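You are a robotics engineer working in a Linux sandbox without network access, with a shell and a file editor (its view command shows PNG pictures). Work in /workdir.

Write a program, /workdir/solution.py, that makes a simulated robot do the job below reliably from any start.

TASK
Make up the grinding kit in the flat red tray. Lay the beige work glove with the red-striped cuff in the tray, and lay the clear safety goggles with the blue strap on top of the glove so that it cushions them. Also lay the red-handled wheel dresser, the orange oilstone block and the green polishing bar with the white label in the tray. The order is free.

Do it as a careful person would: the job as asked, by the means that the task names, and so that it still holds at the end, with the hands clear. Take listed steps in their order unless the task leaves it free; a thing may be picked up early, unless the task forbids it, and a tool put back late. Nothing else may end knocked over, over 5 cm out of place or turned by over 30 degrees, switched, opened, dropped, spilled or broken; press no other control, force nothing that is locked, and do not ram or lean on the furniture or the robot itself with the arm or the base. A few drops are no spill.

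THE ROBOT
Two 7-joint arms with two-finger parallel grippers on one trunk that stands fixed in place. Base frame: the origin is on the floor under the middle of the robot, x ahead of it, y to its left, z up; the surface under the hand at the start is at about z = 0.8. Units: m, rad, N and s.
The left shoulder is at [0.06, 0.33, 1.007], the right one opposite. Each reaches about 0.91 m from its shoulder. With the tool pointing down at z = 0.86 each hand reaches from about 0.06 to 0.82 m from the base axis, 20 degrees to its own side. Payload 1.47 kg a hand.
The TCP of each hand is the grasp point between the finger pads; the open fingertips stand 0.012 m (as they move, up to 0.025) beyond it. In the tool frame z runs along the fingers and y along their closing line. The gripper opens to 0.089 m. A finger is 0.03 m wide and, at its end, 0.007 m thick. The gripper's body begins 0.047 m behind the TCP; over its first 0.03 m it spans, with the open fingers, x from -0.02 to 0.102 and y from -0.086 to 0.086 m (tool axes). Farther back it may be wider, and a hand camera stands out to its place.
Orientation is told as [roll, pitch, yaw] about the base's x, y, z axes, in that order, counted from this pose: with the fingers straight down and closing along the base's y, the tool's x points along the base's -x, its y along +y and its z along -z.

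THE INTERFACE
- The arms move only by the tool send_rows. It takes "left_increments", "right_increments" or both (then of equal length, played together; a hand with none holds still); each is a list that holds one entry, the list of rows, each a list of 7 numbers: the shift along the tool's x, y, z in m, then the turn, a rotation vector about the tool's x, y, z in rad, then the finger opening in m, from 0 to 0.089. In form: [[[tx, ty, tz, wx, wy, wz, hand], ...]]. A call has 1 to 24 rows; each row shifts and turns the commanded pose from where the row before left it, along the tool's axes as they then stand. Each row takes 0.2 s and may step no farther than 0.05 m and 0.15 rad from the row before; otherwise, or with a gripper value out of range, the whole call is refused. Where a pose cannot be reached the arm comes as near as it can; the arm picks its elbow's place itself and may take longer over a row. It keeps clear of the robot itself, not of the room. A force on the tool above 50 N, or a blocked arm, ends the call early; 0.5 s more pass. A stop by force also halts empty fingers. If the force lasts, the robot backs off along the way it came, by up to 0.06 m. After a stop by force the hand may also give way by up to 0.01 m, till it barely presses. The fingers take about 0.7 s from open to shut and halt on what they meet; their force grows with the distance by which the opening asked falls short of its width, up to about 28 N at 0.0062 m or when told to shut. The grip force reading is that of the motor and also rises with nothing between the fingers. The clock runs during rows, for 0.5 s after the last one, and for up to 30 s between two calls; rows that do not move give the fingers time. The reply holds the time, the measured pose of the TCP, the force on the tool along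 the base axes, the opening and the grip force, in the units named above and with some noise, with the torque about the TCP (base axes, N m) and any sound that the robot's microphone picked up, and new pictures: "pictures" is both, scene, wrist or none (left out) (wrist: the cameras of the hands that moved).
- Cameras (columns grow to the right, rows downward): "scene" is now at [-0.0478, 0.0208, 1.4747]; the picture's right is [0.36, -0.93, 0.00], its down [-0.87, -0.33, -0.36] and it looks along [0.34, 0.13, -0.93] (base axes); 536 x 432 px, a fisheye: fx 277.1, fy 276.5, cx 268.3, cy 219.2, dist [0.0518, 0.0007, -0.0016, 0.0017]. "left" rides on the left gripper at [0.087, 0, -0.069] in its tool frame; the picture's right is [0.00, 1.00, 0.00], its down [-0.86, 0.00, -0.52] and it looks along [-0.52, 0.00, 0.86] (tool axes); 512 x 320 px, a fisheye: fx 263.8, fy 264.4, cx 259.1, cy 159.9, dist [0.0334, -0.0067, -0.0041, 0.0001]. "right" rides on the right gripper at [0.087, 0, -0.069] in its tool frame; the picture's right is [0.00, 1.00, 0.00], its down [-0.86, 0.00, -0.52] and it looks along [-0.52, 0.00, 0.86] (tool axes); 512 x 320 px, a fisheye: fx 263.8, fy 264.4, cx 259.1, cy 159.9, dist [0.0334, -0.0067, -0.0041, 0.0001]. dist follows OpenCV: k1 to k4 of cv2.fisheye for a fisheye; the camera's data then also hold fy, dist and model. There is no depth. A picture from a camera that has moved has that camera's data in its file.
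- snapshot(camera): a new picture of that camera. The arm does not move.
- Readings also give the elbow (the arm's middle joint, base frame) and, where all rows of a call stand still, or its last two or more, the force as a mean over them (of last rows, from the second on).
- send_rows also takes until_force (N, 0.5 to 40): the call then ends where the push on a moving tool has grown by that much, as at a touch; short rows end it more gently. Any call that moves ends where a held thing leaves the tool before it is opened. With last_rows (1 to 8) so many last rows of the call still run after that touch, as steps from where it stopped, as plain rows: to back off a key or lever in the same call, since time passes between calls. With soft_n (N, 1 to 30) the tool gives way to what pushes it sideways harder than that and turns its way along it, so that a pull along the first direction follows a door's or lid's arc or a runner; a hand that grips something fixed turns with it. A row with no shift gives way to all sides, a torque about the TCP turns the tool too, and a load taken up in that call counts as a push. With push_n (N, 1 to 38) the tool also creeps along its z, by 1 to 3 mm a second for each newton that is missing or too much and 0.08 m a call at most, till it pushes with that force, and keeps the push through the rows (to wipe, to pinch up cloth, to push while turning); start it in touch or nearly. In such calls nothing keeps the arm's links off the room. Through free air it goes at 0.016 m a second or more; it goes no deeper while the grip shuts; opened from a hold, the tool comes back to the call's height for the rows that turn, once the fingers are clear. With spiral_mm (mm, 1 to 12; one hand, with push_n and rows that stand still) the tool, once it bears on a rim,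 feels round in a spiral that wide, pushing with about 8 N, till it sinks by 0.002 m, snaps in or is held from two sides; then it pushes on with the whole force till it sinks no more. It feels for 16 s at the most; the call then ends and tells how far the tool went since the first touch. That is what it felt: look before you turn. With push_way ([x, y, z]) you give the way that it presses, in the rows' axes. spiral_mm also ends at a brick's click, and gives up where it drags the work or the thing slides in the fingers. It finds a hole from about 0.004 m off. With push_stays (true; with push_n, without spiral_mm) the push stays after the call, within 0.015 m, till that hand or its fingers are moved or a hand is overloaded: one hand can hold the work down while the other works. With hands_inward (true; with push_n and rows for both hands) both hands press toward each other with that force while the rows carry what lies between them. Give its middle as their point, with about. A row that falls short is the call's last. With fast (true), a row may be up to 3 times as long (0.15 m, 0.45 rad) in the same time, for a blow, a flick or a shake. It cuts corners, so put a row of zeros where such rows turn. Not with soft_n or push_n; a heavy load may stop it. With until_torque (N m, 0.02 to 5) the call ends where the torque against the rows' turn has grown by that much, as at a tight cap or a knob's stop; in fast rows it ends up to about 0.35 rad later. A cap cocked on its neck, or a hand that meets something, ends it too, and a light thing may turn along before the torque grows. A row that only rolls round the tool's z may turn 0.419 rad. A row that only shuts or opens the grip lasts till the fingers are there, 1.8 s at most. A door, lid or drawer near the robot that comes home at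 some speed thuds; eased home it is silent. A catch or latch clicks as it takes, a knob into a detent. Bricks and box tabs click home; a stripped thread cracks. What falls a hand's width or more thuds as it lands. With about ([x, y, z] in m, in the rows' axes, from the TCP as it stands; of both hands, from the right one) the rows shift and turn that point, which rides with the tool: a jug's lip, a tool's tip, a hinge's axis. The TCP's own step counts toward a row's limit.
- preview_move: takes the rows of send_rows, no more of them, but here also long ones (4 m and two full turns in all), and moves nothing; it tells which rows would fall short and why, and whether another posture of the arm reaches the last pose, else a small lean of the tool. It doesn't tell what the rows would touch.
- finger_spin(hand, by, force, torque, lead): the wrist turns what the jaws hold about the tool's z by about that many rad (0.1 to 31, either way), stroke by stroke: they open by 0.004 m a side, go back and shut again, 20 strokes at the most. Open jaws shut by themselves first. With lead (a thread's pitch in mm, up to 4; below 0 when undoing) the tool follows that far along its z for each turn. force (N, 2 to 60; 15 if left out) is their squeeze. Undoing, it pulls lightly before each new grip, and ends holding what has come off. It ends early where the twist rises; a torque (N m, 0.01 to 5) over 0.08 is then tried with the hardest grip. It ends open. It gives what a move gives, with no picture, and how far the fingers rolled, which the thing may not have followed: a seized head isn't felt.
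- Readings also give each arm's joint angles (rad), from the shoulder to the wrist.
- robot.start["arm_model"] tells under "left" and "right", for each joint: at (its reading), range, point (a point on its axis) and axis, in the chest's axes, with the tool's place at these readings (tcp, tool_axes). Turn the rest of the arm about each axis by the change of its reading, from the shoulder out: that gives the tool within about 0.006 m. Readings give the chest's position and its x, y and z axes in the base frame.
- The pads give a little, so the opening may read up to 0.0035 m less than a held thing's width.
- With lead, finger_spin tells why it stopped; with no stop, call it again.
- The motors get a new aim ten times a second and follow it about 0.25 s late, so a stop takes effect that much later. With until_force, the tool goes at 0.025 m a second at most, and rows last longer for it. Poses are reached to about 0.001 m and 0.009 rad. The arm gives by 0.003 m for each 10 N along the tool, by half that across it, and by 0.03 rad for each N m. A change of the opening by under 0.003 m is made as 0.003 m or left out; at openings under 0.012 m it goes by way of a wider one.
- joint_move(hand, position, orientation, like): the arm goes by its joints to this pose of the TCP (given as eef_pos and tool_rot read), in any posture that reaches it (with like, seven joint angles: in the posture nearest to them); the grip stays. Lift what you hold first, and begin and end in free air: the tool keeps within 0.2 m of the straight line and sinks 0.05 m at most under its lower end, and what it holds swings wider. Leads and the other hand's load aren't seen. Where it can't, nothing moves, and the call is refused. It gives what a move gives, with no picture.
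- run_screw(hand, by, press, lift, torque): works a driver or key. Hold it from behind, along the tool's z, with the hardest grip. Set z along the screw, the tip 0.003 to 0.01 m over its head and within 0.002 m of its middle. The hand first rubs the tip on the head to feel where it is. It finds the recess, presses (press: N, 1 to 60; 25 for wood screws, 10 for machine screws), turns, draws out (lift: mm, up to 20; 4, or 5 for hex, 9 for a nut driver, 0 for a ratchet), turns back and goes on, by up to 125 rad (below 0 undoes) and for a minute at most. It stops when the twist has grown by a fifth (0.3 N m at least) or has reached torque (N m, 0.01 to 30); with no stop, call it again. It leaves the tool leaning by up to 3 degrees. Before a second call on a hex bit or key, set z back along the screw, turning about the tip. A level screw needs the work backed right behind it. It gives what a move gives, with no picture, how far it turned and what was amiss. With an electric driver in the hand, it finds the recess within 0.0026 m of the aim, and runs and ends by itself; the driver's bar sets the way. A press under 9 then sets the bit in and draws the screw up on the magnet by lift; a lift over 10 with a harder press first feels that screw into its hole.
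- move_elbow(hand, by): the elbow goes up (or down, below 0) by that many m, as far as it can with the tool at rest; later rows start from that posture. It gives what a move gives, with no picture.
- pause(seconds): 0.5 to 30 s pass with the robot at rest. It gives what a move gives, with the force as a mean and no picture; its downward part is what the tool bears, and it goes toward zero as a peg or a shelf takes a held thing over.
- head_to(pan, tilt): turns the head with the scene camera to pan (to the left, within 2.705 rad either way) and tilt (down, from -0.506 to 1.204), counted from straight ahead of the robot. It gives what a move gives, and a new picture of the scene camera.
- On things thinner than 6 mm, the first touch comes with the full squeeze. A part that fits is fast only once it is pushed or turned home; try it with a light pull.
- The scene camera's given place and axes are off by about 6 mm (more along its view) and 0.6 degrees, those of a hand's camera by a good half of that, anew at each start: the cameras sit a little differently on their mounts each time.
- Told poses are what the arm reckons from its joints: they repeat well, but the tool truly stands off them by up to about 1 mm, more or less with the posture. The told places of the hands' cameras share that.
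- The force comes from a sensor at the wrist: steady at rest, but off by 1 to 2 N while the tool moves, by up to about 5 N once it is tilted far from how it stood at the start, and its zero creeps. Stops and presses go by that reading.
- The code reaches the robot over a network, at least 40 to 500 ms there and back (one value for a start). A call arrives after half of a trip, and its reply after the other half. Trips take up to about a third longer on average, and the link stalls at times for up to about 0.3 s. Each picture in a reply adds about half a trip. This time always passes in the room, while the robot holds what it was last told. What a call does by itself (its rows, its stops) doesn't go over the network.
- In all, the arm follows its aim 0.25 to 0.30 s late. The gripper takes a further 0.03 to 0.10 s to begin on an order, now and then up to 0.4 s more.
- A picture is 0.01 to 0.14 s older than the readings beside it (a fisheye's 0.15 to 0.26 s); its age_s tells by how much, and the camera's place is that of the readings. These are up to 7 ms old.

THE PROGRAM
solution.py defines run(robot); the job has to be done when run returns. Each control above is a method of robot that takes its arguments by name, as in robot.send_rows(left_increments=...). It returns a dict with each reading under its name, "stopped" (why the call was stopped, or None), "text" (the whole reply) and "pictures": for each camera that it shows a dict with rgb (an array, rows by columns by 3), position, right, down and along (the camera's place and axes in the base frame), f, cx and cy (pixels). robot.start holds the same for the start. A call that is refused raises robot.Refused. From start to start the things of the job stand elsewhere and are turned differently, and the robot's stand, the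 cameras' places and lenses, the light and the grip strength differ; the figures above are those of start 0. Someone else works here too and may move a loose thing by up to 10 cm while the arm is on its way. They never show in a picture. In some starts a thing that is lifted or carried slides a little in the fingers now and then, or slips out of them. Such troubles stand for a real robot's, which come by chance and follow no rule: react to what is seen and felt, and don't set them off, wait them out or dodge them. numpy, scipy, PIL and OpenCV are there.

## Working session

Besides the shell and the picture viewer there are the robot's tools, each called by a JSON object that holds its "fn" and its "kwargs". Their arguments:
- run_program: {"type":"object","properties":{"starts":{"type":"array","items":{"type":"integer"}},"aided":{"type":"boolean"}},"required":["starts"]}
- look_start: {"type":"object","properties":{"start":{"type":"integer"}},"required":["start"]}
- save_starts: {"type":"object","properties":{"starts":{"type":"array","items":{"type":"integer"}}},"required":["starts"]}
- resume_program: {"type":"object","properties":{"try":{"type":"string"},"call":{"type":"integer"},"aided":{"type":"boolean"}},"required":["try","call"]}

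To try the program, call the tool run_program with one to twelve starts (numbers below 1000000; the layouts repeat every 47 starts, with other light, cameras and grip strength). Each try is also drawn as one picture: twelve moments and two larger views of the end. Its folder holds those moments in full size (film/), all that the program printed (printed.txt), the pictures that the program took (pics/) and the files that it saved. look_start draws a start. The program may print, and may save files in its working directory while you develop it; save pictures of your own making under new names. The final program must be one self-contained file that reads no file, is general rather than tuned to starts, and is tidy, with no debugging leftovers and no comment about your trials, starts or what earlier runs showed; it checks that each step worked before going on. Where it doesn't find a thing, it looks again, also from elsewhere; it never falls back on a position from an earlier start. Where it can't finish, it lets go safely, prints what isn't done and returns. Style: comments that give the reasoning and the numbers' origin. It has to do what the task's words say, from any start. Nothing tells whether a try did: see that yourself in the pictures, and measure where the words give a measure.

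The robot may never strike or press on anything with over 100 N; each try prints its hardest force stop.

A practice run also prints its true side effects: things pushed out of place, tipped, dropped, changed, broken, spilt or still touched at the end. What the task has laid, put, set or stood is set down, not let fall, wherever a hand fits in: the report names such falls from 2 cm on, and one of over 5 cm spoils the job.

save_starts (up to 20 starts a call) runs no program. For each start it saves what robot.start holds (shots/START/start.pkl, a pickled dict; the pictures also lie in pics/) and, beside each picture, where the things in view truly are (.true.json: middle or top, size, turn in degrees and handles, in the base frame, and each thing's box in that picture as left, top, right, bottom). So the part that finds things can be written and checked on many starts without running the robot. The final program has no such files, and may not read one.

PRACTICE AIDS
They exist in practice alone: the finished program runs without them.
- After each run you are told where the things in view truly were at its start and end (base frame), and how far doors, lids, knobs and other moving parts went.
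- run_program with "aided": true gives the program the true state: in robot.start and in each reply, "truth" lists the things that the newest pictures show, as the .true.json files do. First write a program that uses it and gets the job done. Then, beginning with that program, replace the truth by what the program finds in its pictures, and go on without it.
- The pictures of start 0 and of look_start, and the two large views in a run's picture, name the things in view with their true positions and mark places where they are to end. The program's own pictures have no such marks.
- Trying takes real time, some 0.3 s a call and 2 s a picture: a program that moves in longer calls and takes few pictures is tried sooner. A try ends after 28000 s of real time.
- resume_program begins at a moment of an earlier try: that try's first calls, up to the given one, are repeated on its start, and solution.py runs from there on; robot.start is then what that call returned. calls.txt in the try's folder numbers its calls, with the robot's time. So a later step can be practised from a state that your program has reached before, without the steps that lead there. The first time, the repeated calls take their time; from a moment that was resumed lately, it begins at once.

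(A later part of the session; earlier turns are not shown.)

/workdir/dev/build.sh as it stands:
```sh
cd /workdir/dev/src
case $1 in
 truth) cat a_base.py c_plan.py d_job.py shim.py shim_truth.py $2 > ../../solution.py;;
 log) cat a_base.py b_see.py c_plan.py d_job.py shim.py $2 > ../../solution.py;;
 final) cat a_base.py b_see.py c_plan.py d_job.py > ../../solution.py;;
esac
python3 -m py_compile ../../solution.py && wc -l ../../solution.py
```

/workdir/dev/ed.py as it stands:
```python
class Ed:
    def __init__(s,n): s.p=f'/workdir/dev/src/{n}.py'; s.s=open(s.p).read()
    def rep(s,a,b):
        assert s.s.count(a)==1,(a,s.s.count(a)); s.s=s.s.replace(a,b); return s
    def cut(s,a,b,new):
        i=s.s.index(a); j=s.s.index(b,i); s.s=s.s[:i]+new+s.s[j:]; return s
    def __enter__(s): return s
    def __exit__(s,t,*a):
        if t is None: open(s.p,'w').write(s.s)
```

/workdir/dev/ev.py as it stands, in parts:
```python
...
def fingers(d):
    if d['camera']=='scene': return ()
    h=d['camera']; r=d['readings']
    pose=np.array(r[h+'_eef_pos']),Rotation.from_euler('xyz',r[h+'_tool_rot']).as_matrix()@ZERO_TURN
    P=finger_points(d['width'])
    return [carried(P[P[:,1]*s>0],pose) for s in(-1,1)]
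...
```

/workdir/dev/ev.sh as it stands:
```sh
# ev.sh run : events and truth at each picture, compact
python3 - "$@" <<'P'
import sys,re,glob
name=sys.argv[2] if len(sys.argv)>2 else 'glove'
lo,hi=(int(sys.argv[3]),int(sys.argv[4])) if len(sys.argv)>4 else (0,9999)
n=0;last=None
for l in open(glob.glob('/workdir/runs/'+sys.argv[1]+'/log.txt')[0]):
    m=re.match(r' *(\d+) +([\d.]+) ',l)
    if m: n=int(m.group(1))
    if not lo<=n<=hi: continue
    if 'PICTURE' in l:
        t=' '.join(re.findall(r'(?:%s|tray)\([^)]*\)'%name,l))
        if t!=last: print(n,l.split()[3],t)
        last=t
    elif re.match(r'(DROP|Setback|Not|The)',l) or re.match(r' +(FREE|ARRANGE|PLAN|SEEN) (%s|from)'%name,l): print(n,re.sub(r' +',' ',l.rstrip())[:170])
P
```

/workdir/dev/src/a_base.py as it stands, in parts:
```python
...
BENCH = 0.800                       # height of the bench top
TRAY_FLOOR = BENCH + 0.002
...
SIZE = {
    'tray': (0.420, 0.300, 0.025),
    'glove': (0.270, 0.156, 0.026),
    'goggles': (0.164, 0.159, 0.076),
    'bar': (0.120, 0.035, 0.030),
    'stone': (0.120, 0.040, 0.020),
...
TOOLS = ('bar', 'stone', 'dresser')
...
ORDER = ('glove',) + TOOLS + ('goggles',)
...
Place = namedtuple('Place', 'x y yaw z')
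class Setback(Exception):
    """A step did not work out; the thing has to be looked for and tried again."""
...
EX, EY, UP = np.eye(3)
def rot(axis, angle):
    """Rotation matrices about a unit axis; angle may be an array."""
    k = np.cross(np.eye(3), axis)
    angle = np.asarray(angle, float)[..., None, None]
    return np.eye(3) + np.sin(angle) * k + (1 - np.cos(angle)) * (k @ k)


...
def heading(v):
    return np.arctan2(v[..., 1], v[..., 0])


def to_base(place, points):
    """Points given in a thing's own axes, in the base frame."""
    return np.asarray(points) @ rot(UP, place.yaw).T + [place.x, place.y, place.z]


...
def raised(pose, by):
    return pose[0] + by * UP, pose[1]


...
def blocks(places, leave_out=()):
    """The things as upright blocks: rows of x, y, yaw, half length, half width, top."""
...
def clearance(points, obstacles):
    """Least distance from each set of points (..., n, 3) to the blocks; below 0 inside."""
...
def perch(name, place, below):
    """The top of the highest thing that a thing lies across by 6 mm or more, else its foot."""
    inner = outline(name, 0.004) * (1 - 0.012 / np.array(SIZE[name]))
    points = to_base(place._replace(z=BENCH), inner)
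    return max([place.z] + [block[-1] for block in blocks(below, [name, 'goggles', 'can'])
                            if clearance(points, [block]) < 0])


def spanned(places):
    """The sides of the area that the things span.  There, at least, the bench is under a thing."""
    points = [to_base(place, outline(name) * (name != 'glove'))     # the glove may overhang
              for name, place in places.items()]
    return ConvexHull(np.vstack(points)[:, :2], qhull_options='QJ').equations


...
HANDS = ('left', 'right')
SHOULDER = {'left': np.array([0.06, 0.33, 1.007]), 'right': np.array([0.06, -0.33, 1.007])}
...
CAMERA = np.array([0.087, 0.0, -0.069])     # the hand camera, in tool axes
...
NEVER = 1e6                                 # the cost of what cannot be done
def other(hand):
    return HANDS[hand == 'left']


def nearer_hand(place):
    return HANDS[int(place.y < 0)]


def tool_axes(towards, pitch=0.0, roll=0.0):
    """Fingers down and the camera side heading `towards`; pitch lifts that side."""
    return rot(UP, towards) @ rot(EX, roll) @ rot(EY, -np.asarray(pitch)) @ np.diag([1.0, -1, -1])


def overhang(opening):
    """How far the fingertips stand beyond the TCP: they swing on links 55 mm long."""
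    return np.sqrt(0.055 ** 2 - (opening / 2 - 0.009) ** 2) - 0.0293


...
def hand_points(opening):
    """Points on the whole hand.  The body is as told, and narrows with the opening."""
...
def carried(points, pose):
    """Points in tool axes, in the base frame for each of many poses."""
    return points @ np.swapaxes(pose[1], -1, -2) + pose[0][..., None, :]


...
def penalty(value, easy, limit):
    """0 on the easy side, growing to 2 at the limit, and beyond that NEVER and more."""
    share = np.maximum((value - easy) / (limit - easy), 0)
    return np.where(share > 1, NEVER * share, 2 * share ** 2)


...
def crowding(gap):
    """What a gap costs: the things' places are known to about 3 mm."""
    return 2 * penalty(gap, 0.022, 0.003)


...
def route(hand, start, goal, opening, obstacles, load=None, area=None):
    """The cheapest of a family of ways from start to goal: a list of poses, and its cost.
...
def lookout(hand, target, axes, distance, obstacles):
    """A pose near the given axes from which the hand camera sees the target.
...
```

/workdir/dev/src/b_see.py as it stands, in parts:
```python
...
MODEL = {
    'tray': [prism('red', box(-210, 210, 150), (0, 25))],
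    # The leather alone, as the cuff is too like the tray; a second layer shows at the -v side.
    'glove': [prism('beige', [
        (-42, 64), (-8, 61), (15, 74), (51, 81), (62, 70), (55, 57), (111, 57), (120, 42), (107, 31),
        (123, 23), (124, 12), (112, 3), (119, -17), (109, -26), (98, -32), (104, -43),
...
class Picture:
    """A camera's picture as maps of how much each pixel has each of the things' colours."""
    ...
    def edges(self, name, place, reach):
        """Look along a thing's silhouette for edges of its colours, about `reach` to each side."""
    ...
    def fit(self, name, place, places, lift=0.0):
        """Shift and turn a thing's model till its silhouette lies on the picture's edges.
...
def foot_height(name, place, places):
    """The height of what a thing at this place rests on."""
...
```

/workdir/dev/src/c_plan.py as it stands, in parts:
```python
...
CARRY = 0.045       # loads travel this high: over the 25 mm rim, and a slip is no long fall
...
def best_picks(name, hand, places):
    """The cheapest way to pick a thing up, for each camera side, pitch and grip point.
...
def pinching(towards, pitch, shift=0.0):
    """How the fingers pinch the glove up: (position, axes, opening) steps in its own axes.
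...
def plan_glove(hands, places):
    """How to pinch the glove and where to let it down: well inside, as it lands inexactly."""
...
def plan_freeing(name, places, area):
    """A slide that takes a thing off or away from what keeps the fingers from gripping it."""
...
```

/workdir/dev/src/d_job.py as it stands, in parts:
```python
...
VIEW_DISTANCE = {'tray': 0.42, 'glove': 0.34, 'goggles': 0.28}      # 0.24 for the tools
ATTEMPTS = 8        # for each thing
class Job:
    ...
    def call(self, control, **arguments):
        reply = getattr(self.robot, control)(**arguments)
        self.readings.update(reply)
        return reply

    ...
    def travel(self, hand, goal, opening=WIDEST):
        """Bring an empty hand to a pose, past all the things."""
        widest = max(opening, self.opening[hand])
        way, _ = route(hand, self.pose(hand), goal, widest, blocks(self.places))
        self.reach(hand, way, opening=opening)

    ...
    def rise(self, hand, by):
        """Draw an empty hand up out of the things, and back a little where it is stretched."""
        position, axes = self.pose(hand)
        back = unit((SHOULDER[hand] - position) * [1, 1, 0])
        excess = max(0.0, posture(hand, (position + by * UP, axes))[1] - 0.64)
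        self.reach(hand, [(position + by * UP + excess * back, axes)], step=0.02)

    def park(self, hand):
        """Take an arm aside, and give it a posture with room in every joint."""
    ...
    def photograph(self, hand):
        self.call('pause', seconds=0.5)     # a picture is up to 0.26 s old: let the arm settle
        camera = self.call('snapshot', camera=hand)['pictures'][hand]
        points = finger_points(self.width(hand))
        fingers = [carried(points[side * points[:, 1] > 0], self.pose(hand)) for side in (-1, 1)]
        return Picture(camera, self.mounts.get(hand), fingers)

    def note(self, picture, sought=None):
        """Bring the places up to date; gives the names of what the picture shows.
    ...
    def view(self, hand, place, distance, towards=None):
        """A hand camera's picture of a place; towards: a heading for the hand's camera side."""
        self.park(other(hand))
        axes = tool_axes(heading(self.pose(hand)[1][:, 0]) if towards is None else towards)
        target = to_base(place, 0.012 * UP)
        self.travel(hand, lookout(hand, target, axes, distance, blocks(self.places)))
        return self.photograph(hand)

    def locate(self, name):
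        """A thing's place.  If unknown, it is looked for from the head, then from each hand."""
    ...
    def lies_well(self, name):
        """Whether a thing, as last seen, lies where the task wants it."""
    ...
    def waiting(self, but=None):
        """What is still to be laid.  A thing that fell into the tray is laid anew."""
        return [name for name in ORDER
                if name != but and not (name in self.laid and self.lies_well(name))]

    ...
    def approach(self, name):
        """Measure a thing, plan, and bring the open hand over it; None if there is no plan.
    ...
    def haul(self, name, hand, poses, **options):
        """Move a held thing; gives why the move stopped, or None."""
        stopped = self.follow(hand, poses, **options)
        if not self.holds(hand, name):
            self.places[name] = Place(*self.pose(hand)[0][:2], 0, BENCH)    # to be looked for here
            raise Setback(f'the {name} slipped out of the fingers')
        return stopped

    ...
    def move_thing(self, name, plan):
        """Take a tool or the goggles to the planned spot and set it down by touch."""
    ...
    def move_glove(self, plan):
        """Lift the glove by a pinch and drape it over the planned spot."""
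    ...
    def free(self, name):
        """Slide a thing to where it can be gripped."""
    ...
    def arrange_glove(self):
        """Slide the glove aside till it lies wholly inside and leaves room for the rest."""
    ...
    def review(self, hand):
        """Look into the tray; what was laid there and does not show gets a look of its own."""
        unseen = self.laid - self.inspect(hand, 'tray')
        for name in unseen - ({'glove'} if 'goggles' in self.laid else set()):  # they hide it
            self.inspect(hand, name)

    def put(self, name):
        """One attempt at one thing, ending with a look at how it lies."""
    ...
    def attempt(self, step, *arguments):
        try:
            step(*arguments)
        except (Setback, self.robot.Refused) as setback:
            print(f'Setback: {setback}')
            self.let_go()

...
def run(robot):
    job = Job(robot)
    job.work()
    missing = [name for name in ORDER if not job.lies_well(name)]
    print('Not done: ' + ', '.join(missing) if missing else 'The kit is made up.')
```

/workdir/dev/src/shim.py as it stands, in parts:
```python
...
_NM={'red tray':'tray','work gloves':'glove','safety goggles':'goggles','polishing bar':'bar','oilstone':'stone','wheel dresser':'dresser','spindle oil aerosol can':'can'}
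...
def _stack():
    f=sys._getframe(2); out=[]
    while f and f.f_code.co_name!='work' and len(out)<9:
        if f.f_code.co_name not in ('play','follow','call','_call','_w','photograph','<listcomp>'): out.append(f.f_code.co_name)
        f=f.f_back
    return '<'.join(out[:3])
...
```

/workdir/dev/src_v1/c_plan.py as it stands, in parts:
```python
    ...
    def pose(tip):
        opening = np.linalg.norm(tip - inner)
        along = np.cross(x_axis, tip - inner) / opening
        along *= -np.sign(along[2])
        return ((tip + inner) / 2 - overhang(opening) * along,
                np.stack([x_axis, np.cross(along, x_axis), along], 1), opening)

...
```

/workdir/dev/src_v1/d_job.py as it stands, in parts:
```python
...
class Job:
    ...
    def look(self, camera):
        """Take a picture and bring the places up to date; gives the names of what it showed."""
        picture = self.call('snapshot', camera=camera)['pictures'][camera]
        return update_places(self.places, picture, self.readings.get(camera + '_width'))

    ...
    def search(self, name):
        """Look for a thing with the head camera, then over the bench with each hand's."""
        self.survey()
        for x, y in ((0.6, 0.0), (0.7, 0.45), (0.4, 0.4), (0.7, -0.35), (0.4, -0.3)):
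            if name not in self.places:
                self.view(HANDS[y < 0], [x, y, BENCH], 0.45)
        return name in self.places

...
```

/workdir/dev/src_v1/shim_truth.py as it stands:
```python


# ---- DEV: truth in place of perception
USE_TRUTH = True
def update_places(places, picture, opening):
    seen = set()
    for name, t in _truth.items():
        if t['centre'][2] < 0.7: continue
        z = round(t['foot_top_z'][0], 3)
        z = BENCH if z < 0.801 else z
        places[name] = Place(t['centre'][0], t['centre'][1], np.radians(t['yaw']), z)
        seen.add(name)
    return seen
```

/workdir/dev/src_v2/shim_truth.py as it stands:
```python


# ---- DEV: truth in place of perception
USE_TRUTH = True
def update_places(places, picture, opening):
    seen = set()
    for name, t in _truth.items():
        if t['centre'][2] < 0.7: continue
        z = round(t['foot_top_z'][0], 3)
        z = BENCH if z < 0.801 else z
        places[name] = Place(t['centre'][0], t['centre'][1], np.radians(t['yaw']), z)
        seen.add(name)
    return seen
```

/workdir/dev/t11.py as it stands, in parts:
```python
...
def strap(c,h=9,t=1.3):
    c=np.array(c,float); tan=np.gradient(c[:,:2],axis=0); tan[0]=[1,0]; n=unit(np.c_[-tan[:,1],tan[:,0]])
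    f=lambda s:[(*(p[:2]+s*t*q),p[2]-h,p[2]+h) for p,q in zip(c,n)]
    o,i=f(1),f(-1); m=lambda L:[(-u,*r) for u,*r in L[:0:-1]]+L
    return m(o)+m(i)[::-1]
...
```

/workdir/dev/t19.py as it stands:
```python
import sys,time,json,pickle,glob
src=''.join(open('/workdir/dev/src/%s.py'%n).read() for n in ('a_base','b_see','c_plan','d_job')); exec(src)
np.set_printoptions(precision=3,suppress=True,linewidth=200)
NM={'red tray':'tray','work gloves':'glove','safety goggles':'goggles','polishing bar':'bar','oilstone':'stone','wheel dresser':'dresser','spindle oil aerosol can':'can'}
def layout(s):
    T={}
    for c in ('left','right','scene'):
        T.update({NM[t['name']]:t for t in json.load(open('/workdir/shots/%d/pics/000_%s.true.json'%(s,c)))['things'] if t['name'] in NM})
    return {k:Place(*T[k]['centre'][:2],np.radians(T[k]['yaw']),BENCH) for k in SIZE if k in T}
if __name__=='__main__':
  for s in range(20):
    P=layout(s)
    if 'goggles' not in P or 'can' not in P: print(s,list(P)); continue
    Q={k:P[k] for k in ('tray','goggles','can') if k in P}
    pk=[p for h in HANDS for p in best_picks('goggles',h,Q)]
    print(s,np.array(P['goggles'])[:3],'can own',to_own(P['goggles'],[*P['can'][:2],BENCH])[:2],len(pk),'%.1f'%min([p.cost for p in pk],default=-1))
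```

View /workdir/dev/v/a.png

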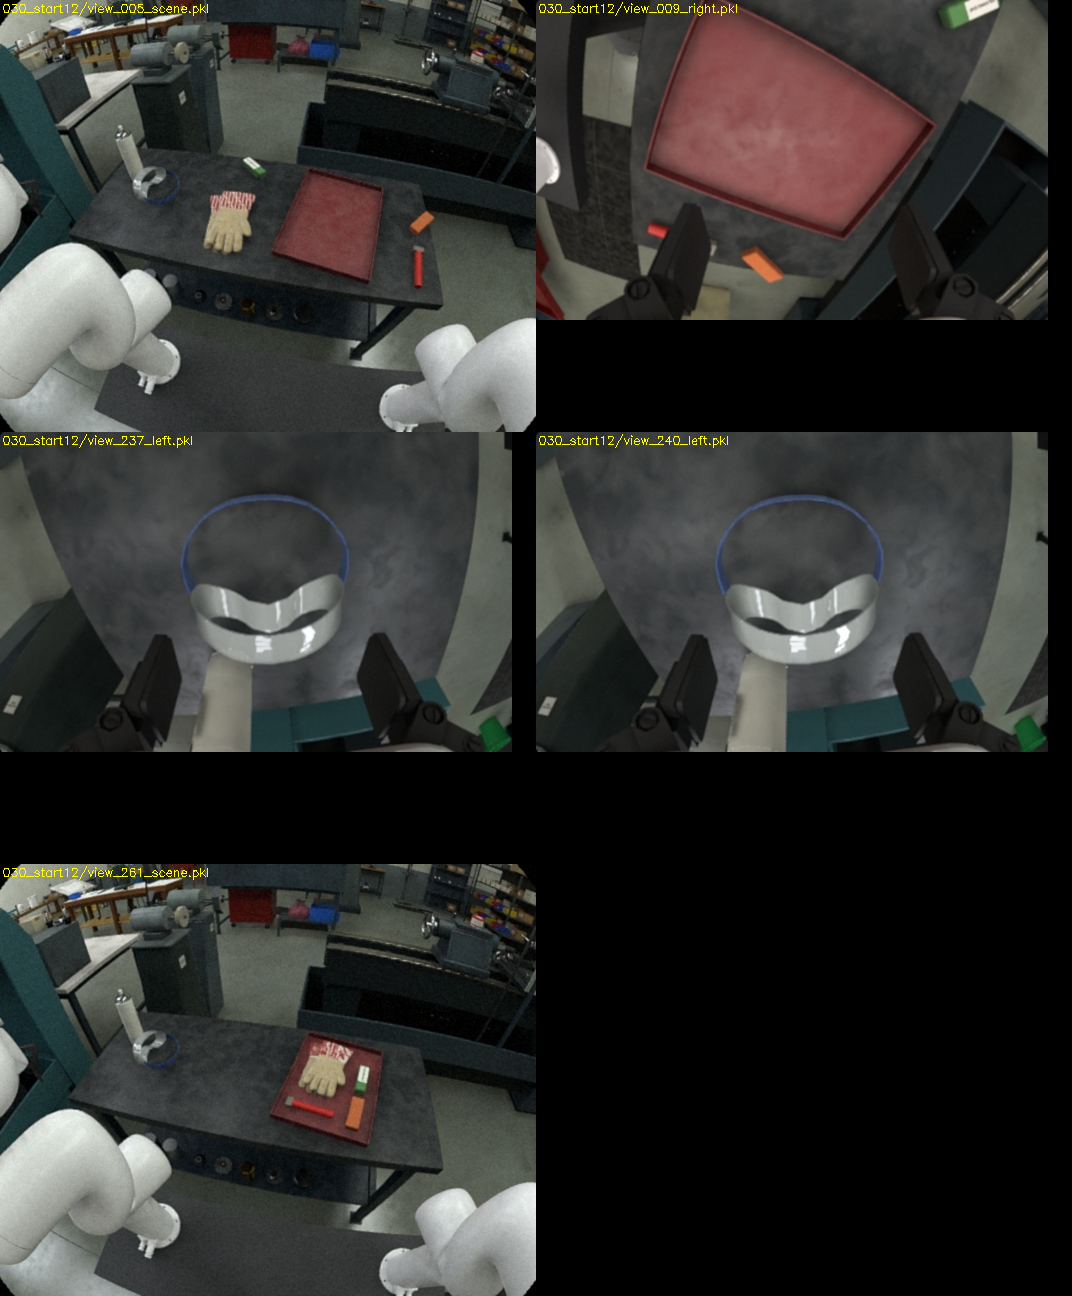

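```bash
cd /workdir/dev; grep -h -B2 "other arm" ../runs/0{29,30}_*/log.txt | cut -c1-260 | head -14; grep -c "other arm" ../runs/0{2,3}*/log.txt | grep -v ":0"; grep -m2 "PLAN glove" ../runs/030_start19/log.txt | cut -c1-220;  grep -m2 "park" ../runs/030_start19/log.txt | cut -c1-220
```

```text
    PLAN glove [0.424 0.369 2.822 0.8  ] right cost 5.0 open 0.089 pick [ 0.    0.26 -0.16] hold [ 0.    0.44 -0.16] at [ 0.099 -0.001  0.035] spot [0.025 0.    0.   ] target 0.528 -0.074 91 (0.3s)
 33   76.6 r reach<travel<approach        n9   p [0.2992, 0.2934, 0.9535] r [0.33, -0.0, -0.47] F [-1.1, -0.8, 0.1] w 0.0889 q [-1.1, -0.7, 2.1, 1.5, 0.8, 0.9, -1.9] 
      TEXT right hand out of reach, approached as far as the arm can: row 5 (row 5: the arm would meet the other arm; short by 0.021 m and 0.017 rad)
../runs/024_start19/log.txt:1
../runs/030_start19/log.txt:1
    PLAN glove [0.425 0.366 2.835 0.8  ] right cost 4.6 open 0.089 pick [ 0.    0.26 -0.16] hold [ 0.    0.44 -0.16] at [ 0.099 -0.001  0.035] spot [0.025 0.    0.   ] target 0.528 -0.074 91 (0.7s)
    PLAN glove [0.424 0.369 2.822 0.8  ] right cost 5.0 open 0.089 pick [ 0.    0.26 -0.16] hold [ 0.    0.44 -0.16] at [ 0.099 -0.001  0.035] spot [0.025 0.    0.   ] target 0.528 -0.074 91 (0.3s)
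  1    3.7 l park<survey<attempt          n0   p [0.1696, 0.6199, 1.1201] r [0.0, -0.0, -1.93] F [-0.2, 0.1, 0.1] w 0.0889 q [-1.2, -0.5, -0.0, 2.1, -0.0, 1.6, 0.0] 
  2    7.4 r park<survey<attempt          n0   p [0.1694, -0.6202, 1.12] r [0.0, 0.0, 1.93] F [0.1, -0.3, -0.6] w 0.0889 q [-1.2, -0.5, -0.0, 2.1, -0.0, 1.6, 0.0] 
```

```bash
cd /workdir/dev; python3 - <<'E'
import re,glob,numpy as np
for f in sorted(glob.glob('/workdir/runs/029_*/log.txt')+glob.glob('/workdir/runs/030_*/log.txt')):
    L=open(f).read().split('\n'); out=[]
    for i,l in enumerate(L):
        if 'haul<move_glove' in l and ' u3' not in l and 'GLOVE' in L[i+1]:
            z=float(re.search(r'p \[[^,]*, [^,]*, ([^\]]*)\]',l).group(1)); w=float(re.search(r' w ([\d.]+)',l).group(1))
            m=re.search(r'\] (\S+) (\S+) \[([\d.]+), ([\d.]+)\]',L[i+1])
            out.append('w%.0f t%s low%.0f(tcp%.0f)'%(w*1e3,m.group(2),(float(m.group(3))-.8)*1e3,(z-.8)*1e3))
    print(f[14:25],' | '.join(out[:5]))
E
bash ev.sh 030_start19 glove 30 80 | head -14
```

```text
029_start0/ w32 t67 low24(tcp148)
029_start1/ w32 t67 low14(tcp145)
029_start10 w32 t67 low19(tcp145)
029_start11 w32 t66 low22(tcp147)
029_start2/ w32 t67 low18(tcp145)
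029_start3/ w34 t67 low39(tcp148)
029_start4/ w32 t67 low30(tcp147)
029_start5/ w33 t66 low22(tcp145)
029_start6/ w32 t67 low30(tcp147)
029_start7/ w32 t67 low16(tcp149)
029_start8/ w34 t67 low26(tcp146)
029_start9/ w34 t67 low53(tcp147)
030_start12 w34 t66 low40(tcp150) | w34 t67 low26(tcp148) | w35 t64 low31(tcp154)
030_start13 w36 t68 low4(tcp147)
030_start14 w33 t67 low32(tcp148) | w33 t66 low24(tcp152) | w32 t67 low22(tcp152)
030_start15 w32 t67 low16(tcp147) | w34 t67 low30(tcp152) | w34 t65 low28(tcp154)
030_start16 w34 t67 low48(tcp148)
030_start17 w32 t66 low27(tcp145) | w32 t67 low24(tcp145) | w32 t65 low30(tcp149)
030_start18 w36 t68 low28(tcp149) | w39 t67 low48(tcp145)
030_start19 w32 t67 low12(tcp141) | w32 t67 low18(tcp146)
030_start48 w32 t67 low18(tcp149) | w50 t125 low-2(tcp149)
030_start49 w31 t67 low15(tcp149)
030_start52 w34 t66 low34(tcp147) | w31 t67 low12(tcp152) | w0 t0 low3(tcp124) | w34 t72 low3(tcp151)
030_start55 w35 t65 low49(tcp150)
32 right glove(0.421 0.365 161 z0.800-0.826 t0) tray(0.528 -0.100 -88 z0.800-0.825 t0)
32  PLAN glove [0.424 0.369 2.822 0.8 ] right cost 5.0 open 0.089 pick [ 0. 0.26 -0.16] hold [ 0. 0.44 -0.16] at [ 0.099 -0.001 0.035] spot [0.025 0. 0. ] target 0.528 -0.07
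33 Setback: the right hand did not get where it was sent (None)
33  PLAN glove [0.424 0.369 2.822 0.8 ] right cost 5.0 open 0.089 pick [ 0. 0.26 -0.16] hold [ 0. 0.44 -0.16] at [ 0.099 -0.001 0.035] spot [0.025 0. 0. ] target 0.528 -0.07
36  PLAN glove [0.423 0.369 2.823 0.8 ] right cost 5.0 open 0.089 pick [ 0. 0.26 -0.16] hold [ 0. 0.44 -0.16] at [ 0.099 -0.001 0.035] spot [0.025 0. 0. ] target 0.528 -0.07
46 DROP glove [0.4 0.306 0.941] ([0.465, 0.248, 0.813], 142.0, 0, [0.8, 0.826])
46 Setback: the glove was let fall
46  PLAN glove [0.4 0.306 0. 0.8 ] left cost 3.0 open 0.089 pick [-0. -0.26 2.99] hold [-0. -0.44 2.99] at [ 0.099 -0.001 0.035] spot [-0.025 0.02 0. ] target 0.509 -0.125 9
54 left glove(0.465 0.248 142 z0.800-0.826 t0) tray(0.528 -0.100 -88 z0.800-0.825 t0)
54  SEEN glove 0.468 0.254 143 z0.800 shown 1.00 match 0.84 doubt 6 moved 235
57  PLAN glove [0.468 0.255 2.491 0.8 ] left cost 1.7 open 0.089 pick [-0. -0.26 2.99] hold [-0. -0.44 2.99] at [ 0.099 -0.001 0.035] spot [-0.025 0.02 0. ] target 0.509 -0.
61  SEEN glove 0.466 0.247 142 z0.800 shown 0.62 match 0.87 doubt 3 moved 8
68 DROP glove [0.541 0.024 0.942] ([0.549, -0.077, 0.843], 92.0, 19, [0.799, 0.888])
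68 Setback: the glove was let fall
```

```bash
cd /workdir/dev; python3 - <<'E'
from ed import Ed
with Ed('b_see') as e:
    e.rep('''    def fit(self, name, place, places, lift=0.0):
        """Shift and turn a thing's model till its silhouette lies on the picture's edges.

        lift: how far above what is under its middle the thing is taken to lie.
        """
        for reach in np.geomspace(0.016, 0.002, 10):
            place = place._replace(z=foot_height(name, place, places) + lift)
''','''    def fit(self, name, place, places):
        """Shift and turn a thing's model till its silhouette lies on the picture's edges."""
        for reach in np.geomspace(0.016, 0.002, 10):
            place = place._replace(z=foot_height(name, place, places))
''')
with Ed('a_base') as e:
    e.rep('''    joint ends at 3.05 rad.  Near each of these the elbow would swing about.
    """''','''    joint ends at 3.05 rad.  Near each of these the elbow would swing about.
    Within 0.245 m of the other shoulder, seen from above, the hand meets that arm.
    """''')
    e.rep('''# towards the other arm
''','''# towards the other arm
    room = np.linalg.norm((pose[0] - SHOULDER[other(hand)])[..., :2], axis=-1)
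''')
    e.rep('''            + 2 * penalty(across, 0.1, 0.42))''','''            + 2 * penalty(across, 0.1, 0.42) + 2 * penalty(room, 0.32, 0.245))''')
    e.rep('''    The target lies 27 degrees off the tool's axis: near the picture's middle and
    clear of the fingers.  Leaning the hand outwards brings far targets in reach.
    """
    sight = CAMERA + distance * np.array([-0.454, 0, 0.891])
''','''    Leaning the hand outwards brings far targets in reach.
    """
    sight = CAMERA + distance * np.array([-np.sin(SIGHT), 0, np.cos(SIGHT)])
''')
    e.rep('''ZERO_TURN =''','''SIGHT = 0.47    # this far off the tool's axis it sees a thing in the middle, clear of the fingers
ZERO_TURN =''')
with Ed('c_plan') as e:
    e.rep('''GLOVE_SLANT = 0.155
GLOVE_SAG = 0.070   # how far the pinched glove's loose side hangs down when it is lifted
''','''# The pinch is turned by this much, so that the inner pad's whole width gets a fold of the
# finger end while the outer one still slides past the thumb.
GLOVE_SLANT = 0.155
GLOVE_SAG = 0.060   # the hand is this far above its last pose when the glove's loose side lands
GLOVE_HANG = 0.100  # that side hangs down by this much at the most
''')
    e.cut('# For sliding a thing: the opening','# pick: the tool','''# How fingertips slide a thing: their opening, the height at which they press, the u and v
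# of the spots to try, best first, and how far from its middle each tip may stand.  Set
# wide apart they can turn the glove.  The goggles are towed, from inside their strap.
Press = namedtuple('Press', 'opening top us vs limits')
PRESS = {
    'glove': Press(0.07, 0.026, (-0.015, -0.045, 0.015, -0.08, 0.05), (0, -0.035, 0.035),
                   (0.112, 0.066)),
    'goggles': Press(0.015, 0.0, (0,), (0.048,), (0.03, 0.06)),
    **{name: Press(0.015, SIZE[name][2], (0, -0.02, 0.02, -0.04, 0.04), (0, -0.008, 0.008),
                   (0.052, 0.018)) for name in TOOLS},
}

''')
    e.rep('''                                         for pitch, back in leans]).T[..., None]
''','''                                         for pitch, back in leans]).T[..., None]
    if name == 'dresser':       # the fingers stay clear of its wider head
        shifts = np.minimum(shifts, 0.01)
''')
    e.rep('def pinching(towards, pitch, shift=0.0):','def pinching(towards, pitch):')
    e.rep('''        position = inner + shift * EX + corner + opening / 2 * lean[:, 1] - overhang(opening) * axes[:, 2]
''','''        position = inner + corner + opening / 2 * lean[:, 1] - overhang(opening) * axes[:, 2]
''')
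    e.rep('''    slope = np.array([0, -0.08, GLOVE_SAG - 0.01])
    return [(hold[0] + offset, hold[1]) for offset in (slope + CARRY * UP, slope, 0 * slope)]
''','''    offsets = (0, -0.08, GLOVE_HANG + CARRY), (0, -0.08, GLOVE_SAG), (0, 0, 0)
    return [(hold[0] + offset, hold[1]) for offset in offsets]
''')
    e.rep('raised(last, GLOVE_SAG + CARRY)','raised(last, GLOVE_HANG + CARRY)')
    e.rep('''    (opening, *spots), top, here = PRESS[name], SIZE[name][2], places[name]
''','''    (opening, top, *spots, limits), here = PRESS[name], places[name]
''')
    e.rep('''    choice = (NEVER * (abs(tips[..., :2]) > np.array(SIZE[name][:2]) * 0.4 + 0.004).any((1, 2))
''','''    choice = (NEVER * (abs(tips[..., :2]) > limits).any((1, 2))
''')
    e.rep('''+ 3 * pitches ** 2 + 30 * np.hypot(us - us[0], 2 * vs) + 0.5 * np.cos(towards) ** 2)''',
          '''+ 30 * np.hypot(us - us[0], 2 * (vs - vs[0]))
              + 3 * pitches ** 2 + 0.5 * np.cos(towards) ** 2)''')
    e.rep('''    ways, turns = ((np.arange(0.03, 0.2, 0.03), np.arange(-3, 4) * 0.35) if name == 'glove'
                   else (np.arange(0.015, 0.1, 0.015), (0, -0.4, 0.4)))
    moves = np.array([(way * np.cos(a), way * np.sin(a), turn)
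                      for a in np.arange(16) * np.pi / 8 for way in ways for turn in turns])
''','''    # Directions (in sixteenths of a turn from +u), lengths and turns.  Towing only goes to +v.
    choices = {'glove': (range(16), np.arange(0.03, 0.2, 0.03), np.arange(-3, 4) * 0.35),
               'goggles': (range(2, 7), (0.07, 0.1), (0,))}
    sides, ways, turns = np.array(list(itertools.product(
        *choices.get(name, (range(16), np.arange(0.015, 0.1, 0.015), (0, -0.4, 0.4)))))).T
    angles = here.yaw + sides * np.pi / 8
    moves = np.c_[ways * np.cos(angles), ways * np.sin(angles), turns]
''')
    e.rep('''             + 20 * np.hypot(*moves.T[:2]) + 2 * abs(moves[:, 2]))
''','''             + 20 * ways + 2 * abs(turns))
    if name == 'glove' and here.z > TRAY_FLOOR + 0.005:
        # It falls on its -v side, which may fold under; drawn 60 mm towards +v it unfolds.
        costs += 60 * np.maximum(0.06 - ways * np.sin(sides * np.pi / 8), 0)
''')
with Ed('d_job') as e:
    e.rep('''        self.laid = set() ''','''        self.attempts = dict.fromkeys(ORDER, 0)
        self.current = None     # the thing that is being worked on
        self.laid = set() ''')
    e.rep('''                    place = place._replace(z=perch(name, place, below))
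''','''                    place = place._replace(z=perch(name, place, below))
                # From close by a flat glove matches by over 0.8, one with a hump by under 0.7.
                if name == self.current == 'glove' and sighting.doubt < 0.008 and sighting.match < 0.74:
                    place = place._replace(z=max(place.z, TRAY_FLOOR + 0.01))
''')
    e.cut('    def view(self, hand','    def locate(','''    def view(self, hand, place, distance, towards=None, plumb=False):
        """A hand camera's picture of a place.

        towards: a heading for the hand's camera side.  plumb: look straight down instead.
        """
        self.park(other(hand))
        target = to_base(place, 0.012 * UP)
        if plumb:
            axes = tool_axes(heading(target - SHOULDER[hand]), SIGHT)
        else:
            axes = tool_axes(heading(self.pose(hand)[1][:, 0]) if towards is None else towards)
        self.travel(hand, lookout(hand, target, axes, distance, blocks(self.places)))
        return self.photograph(hand)

''')
    e.rep('''        """Measure a thing from close by; gives the names of all that the picture showed."""
        for _ in range(3):
            place = self.locate(name)
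            seen = self.note(self.view(hand, place, VIEW_DISTANCE.get(name, 0.24), towards), name)
''','''        """Measure a thing from close by; gives the names of all that the picture showed.

        After a mishap it may lie at any height, which only misleads a slanting look.
        """
        distance, plumb = VIEW_DISTANCE.get(name, 0.24), self.attempts.get(name, 0) > 1
        for _ in range(3):
            place = self.locate(name)
            seen = self.note(self.view(hand, place, distance, towards, plumb), name)
''')
    e.rep('''        """What is still to be laid.  A thing that fell into the tray is laid anew."""
        return [name for name in ORDER
                if name != but and not (name in self.laid and self.lies_well(name))]
''','''        """What is still to be laid.  A thing that fell into the tray is laid anew."""
        return [name for name in ORDER if name != but and self.attempts[name] < ATTEMPTS
                and not (name in self.laid and self.lies_well(name))]
''')
    e.rep('''        plan, before = self.plan(name), None
''','''        place, can = self.locate(name), self.places.get('can')
        if can and np.hypot(can.x - place.x, can.y - place.y) < 0.28:
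            # The hand will come near the can, whose foot may be hidden from the head.
            self.note(self.view(nearer_hand(can), can, 0.46), 'can')
        plan, before = self.plan(name), None
''')
    e.cut('    def carry(self','    def move_thing','''    def sense_load(self, name, hand):
        """How a held thing sits: the fingers' opening, and where the hand camera shows it."""
        camera = self.call('snapshot', camera=hand)['pictures'][hand]
        return self.width(hand), Picture(camera).colours[MODEL[name][0].colour] > 0.5

    def has_shifted(self, name, hand, gripped):
        """Whether a held thing has slid or tipped since it was sensed as `gripped`."""
        width, shown = self.sense_load(name, hand)
        near = cv2.dilate(gripped[1].astype(np.uint8), np.ones((41, 41))) > 0
        overlap = (shown & gripped[1]).sum() / max(((shown & near) | gripped[1]).sum(), 1)
        return abs(width - gripped[0]) > 0.0015 or overlap < 0.7

    def carry(self, name, hand, goal, load, gripped):
        """Carry a held thing to a pose.  load: its points, measured from the TCP.

        A thing that has shifted in the fingers hangs lower and would drag the light
        tray along.  So it is checked before each stretch, and then goes on higher.
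        """
        obstacles, first = blocks(self.places, [name]), self.pose(hand)
        for higher in (0.0, 0.035):
            start = raised(self.pose(hand), higher)
            points = load @ rot(UP, heading(start[1][:, 0]) - heading(first[1][:, 0])).T
            way, _ = route(hand, start, raised(goal, higher), self.width(hand), obstacles,
                           points, self.area)
            for stretch in np.array_split(np.arange(len(way)), len(way) // 8 + 1):
                if not higher and self.has_shifted(name, hand, gripped):
                    break
                if self.haul(name, hand, [way[i] for i in stretch], step=0.032):
                    break
            else:
                return
        raise Setback(f'the way with the {name} is barred')

''')
    e.rep('''        del self.places[name]
        self.haul(name, hand, [raised(self.pose(hand), CARRY)], step=0.012)
''','''        gripped = self.sense_load(name, hand)
        del self.places[name]
        self.haul(name, hand, [raised(self.pose(hand), CARRY)], step=0.012)
''')
    e.rep('higher - target.z), load)','higher - target.z), load, gripped)')
    e.rep('0.005 * EY - GLOVE_SAG * UP','0.005 * EY - GLOVE_HANG * UP')
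    e.rep('GLOVE_SAG + CARRY)], step=0.012)','GLOVE_HANG + CARRY)], step=0.015)')
    e.rep("self.carry('glove', hand, above, load)","self.carry('glove', hand, above, load, self.sense_load('glove', hand))")
    e.rep('''        plan = plan_freeing(name, self.places, self.area) if name in PRESS else None
''','''        plan = plan_freeing(name, self.places, self.area)
''')
    e.rep('''        self.travel(hand, raised(start, 0.045), plan.opening)
''','''        self.travel(hand, raised(start, SIZE[name][2] - PRESS[name].top + 0.045), plan.opening)
''')
    e.rep('''        self.places[name] = plan.spot
        self.rise(hand, 0.04)
''','''        self.places[name] = plan.spot
        self.rise(hand, SIZE[name][2] - PRESS[name].top + 0.04)
''')
    e.cut('    def put(self','    def let_go','''    def put(self, name):
        """One attempt at one thing, ending with a look at how it lies."""
        self.current = name
        self.attempts[name] += 1
        plan = None if name in self.fumbled else self.approach(name)
        if plan is None:
            return self.free(name)
        if name == 'glove':
            self.move_glove(plan)
        else:
            self.move_thing(name, plan)
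        self.laid.add(name)
        self.review(plan.hand)
        if name == 'glove' and self.places[name].z < TRAY_FLOOR + 0.005:
            self.arrange_glove()

''')
    e.cut('        attempts, surveyed = dict','def run(','''        surveyed = False
        while True:
            due = [name for name in self.waiting() if name != 'goggles' or self.lies_well('glove')]
            if due:
                self.attempt(self.put, due[0])
            elif surveyed:
                return
            else:
                self.current = None
                self.attempt(self.survey)
            surveyed = not due


''')
E
sed -n '/^def plan_slide/,/^def plan_arranging/p' src/c_plan.py | head -30
```

```text
def plan_slide(name, places, target):
    """How two fingertips, pressed on a thing, can slide it to a place; None if they cannot."""
    (opening, top, *spots, limits), here = PRESS[name], places[name]
    towards, pitches, us, vs = np.array(list(itertools.product(
        np.arange(16) * np.pi / 8, PITCHES, *spots))).T
    middles = np.c_[us, vs, 0 * us]
    positions, axes = grip_pose(Hold((0, 0, top), opening, top), tool_axes(towards, pitches), opening)
    presses, obstacles = (positions + middles, axes), blocks(places, [name])
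    # Both fingertips stay on the thing and never pass over another.  One that lies
    # across something is pressed far from that, where it rests on the ground.
    tips = middles[:, None] + [[-0.5], [0.5]] * (opening * axes[:, None, :, 1])
    paths = np.linspace(*(to_base(place._replace(z=BENCH), tips) for place in (here, target)), 20)
    gaps = clearance(paths, obstacles).min(0)
    choice = (NEVER * (abs(tips[..., :2]) > limits).any((1, 2))
              + (4 if here.z > target.z + 0.01 else 0.5) * penalty(gaps, 0.1, 0.004)
              + 30 * np.hypot(us - us[0], 2 * (vs - vs[0]))
              + 3 * pitches ** 2 + 0.5 * np.cos(towards) ** 2)
    start, end, best = pose_at(here, presses), pose_at(target, presses), None
    for hand in HANDS:
        costs = (np.max([effort(hand, poses, opening, obstacles)
                         for poses in (start, raised(start, 0.03), end, raised(end, 0.03))], 0)
                 + turning(hand, start, end) + choice + 1.5 * (hand == 'right'))  # the left is at hand
        i = costs.argmin()
        if costs[i] < (best.cost if best else NEVER):
            best = Plan(costs[i], hand, opening, (presses[0][i], axes[i]), None, target)
    return best


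def plan_freeing(name, places, area):
    """A slide that takes a thing off or away from what keeps the fingers from gripping it."""
```

```bash
cd /workdir/dev; python3 - <<'E'
from ed import Ed
with Ed('c_plan') as e:
    e.rep('''              + 3 * pitches ** 2 + 0.5 * np.cos(towards) ** 2)
''','''              + 3 * pitches ** 2 + 0.5 * np.cos(towards) ** 2)
    if name == 'goggles':       # the hand's body comes down beside their frame
        frame = 0, -0.045, 0, 0.082, 0.035, SIZE[name][2]
        choice += crowding(clearance(carried(hand_points(opening), presses), [frame]))
''')
with Ed('d_job') as e:
    e.rep('max(place.z, TRAY_FLOOR + 0.01)','max(place.z, TRAY_FLOOR + 0.03)')
    e.rep("if name == 'glove' and self.places[name].z < TRAY_FLOOR + 0.005:","if name == 'glove':")
    e.rep("f'the {name} is not to be seen')","f'cannot find the {name}')")
    e.rep("f'the {name} is not to be seen from close by'","f'cannot make out the {name} from close by'")
    e.rep("f'the {name} does not stay where it was seen'","f'cannot find the {name} twice at the same place'")
    e.rep("f'the {name} slipped out as it was set down'","f'the {name} slipped out just over the tray'")
    e.rep("'the glove slipped out as it was laid down'","'the glove slipped out just over the tray'")
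with Ed('shim') as e:
    e.rep('''            if t['name']=='work gloves' and 'glove' in _stack() and 'carry' not in _stack(): print('      GLOVE',t['centre'],t['yaw'],t['tilt'],t['foot_top_z'])
''','''            if _NM.get(t['name'])==self.current and self.opening[h]==0:
                P=self.pose(h); print('      HELD',self.current,np.round((np.array(t['centre'])-P[0])@P[1]*1e3).astype(int),'yaw',t['yaw'],'tilt',t['tilt'],t['foot_top_z'])
''')
    e.rep('''_route0=route''','''_sense0=Job.sense_load
def _sense(self,*a): self._sensed=_sense0(self,*a); return self._sensed
Job.sense_load=_sense
_shift0=Job.has_shifted
def _shift(self,name,hand,g):
    r=_shift0(self,name,hand,g); w,s=self._sensed; near=cv2.dilate(g[1].astype(np.uint8),np.ones((41,41)))>0
    print('%sSHIFT %s %s dw %.1f overlap %.2f px %d'%('' if r else '    ',name,r,(w-g[0])*1e3,(s&g[1]).sum()/max(((s&near)|g[1]).sum(),1),g[1].sum())); return r
Job.has_shifted=_shift
_route0=route''')
E
cat > t21.py <<'E'
from t19 import *
import multiprocessing
def one(s):
    P=layout(s); t=time.time(); p=plan_glove(HANDS,P); out='%d glove %s %s'%(s,np.array(P['glove'])[:3],p and (p.hand,round(p.cost,1)))
    if not p:
        f=plan_freeing('glove',P,spanned(P)); out+=' FREE %s'%(f and (f.hand,f.cost,np.array(f.spot)),)
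    return out
for o in multiprocessing.Pool(2).map(one,range(20)): print(o)
P=layout(12); 
for can in [(0.645,0.669),(0.68,0.725),(0.66,0.72),(0.66,0.74)]:
    Q={'tray':P['tray'],'goggles':P['goggles'],'can':Place(*can,0,BENCH)}
    pk=[p for h in HANDS for p in best_picks('goggles',h,Q)]
    f=plan_freeing('goggles',Q,spanned({**P,**Q})); print(can,[round(p.cost,1) for p in pk],f and (f.hand,round(f.cost,1),np.array(f.spot),f.pick[0],f.pick[1][:,0]))
E
python3 t21.py
```

```text
0 glove [ 0.363  0.539 -1.536] ('left', np.float64(0.5))
1 glove [0.457 0.437 0.925] ('left', np.float64(1.7))
2 glove [0.503 0.3   0.873] ('left', np.float64(1.5))
3 glove [0.417 0.233 3.037] ('left', np.float64(1.1))
4 glove [0.46  0.264 0.314] ('left', np.float64(3.6))
5 glove [ 0.463  0.413 -1.292] ('left', np.float64(1.3))
6 glove [0.43  0.329 1.326] ('left', np.float64(2.0))
7 glove [ 0.513  0.222 -0.279] ('left', np.float64(1.2))
8 glove [0.475 0.135 2.723] ('left', np.float64(0.9))
9 glove [0.531 0.381 0.052] ('left', np.float64(5.7))
10 glove [0.539 0.402 1.641] ('left', np.float64(2.8))
11 glove [ 0.436  0.367 -1.815] ('left', np.float64(1.4))
12 glove [ 0.525  0.254 -3.002] ('left', np.float64(0.5))
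13 glove [ 0.492  0.552 -1.972] ('left', np.float64(1.5))
14 glove [0.469 0.253 1.571] ('left', np.float64(5.1))
15 glove [ 0.55   0.436 -1.274] ('left', np.float64(2.7))
16 glove [0.431 0.305 1.536] ('left', np.float64(4.3))
17 glove [0.491 0.302 0.628] ('left', np.float64(0.3))
18 glove [ 0.467  0.35  -1.745] ('left', np.float64(0.5))
19 glove [0.421 0.365 2.81 ] ('right', np.float64(6.7))
(0.645, 0.669) [] ('left', np.float64(2.0), array([0.619, 0.475, 3.037, 0.8  ]), array([0.   , 0.048, 0.026]), array([0., 1., 0.]))
(0.68, 0.725) [np.float64(6.4), np.float64(6.4), np.float64(6.9), np.float64(7.4), np.float64(10.0)] ('left', np.float64(1.4), array([0.575, 0.53 , 3.037, 0.8  ]), array([0.   , 0.048, 0.026]), array([0., 1., 0.]))
(0.66, 0.72) [] ('left', np.float64(1.4), array([0.575, 0.53 , 3.037, 0.8  ]), array([0.   , 0.048, 0.026]), array([0., 1., 0.]))
(0.66, 0.74) [np.float64(5.4), np.float64(5.3), np.float64(6.9), np.float64(3.3), np.float64(3.3), np.float64(3.8), np.float64(5.1), np.float64(6.8)] ('left', np.float64(1.4), array([0.575, 0.53 , 3.037, 0.8  ]), array([0.   , 0.048, 0.026]), array([0., 1., 0.]))
```

```bash
cd /workdir/dev; bash build.sh log
```

```text
1572 ../../solution.py
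```

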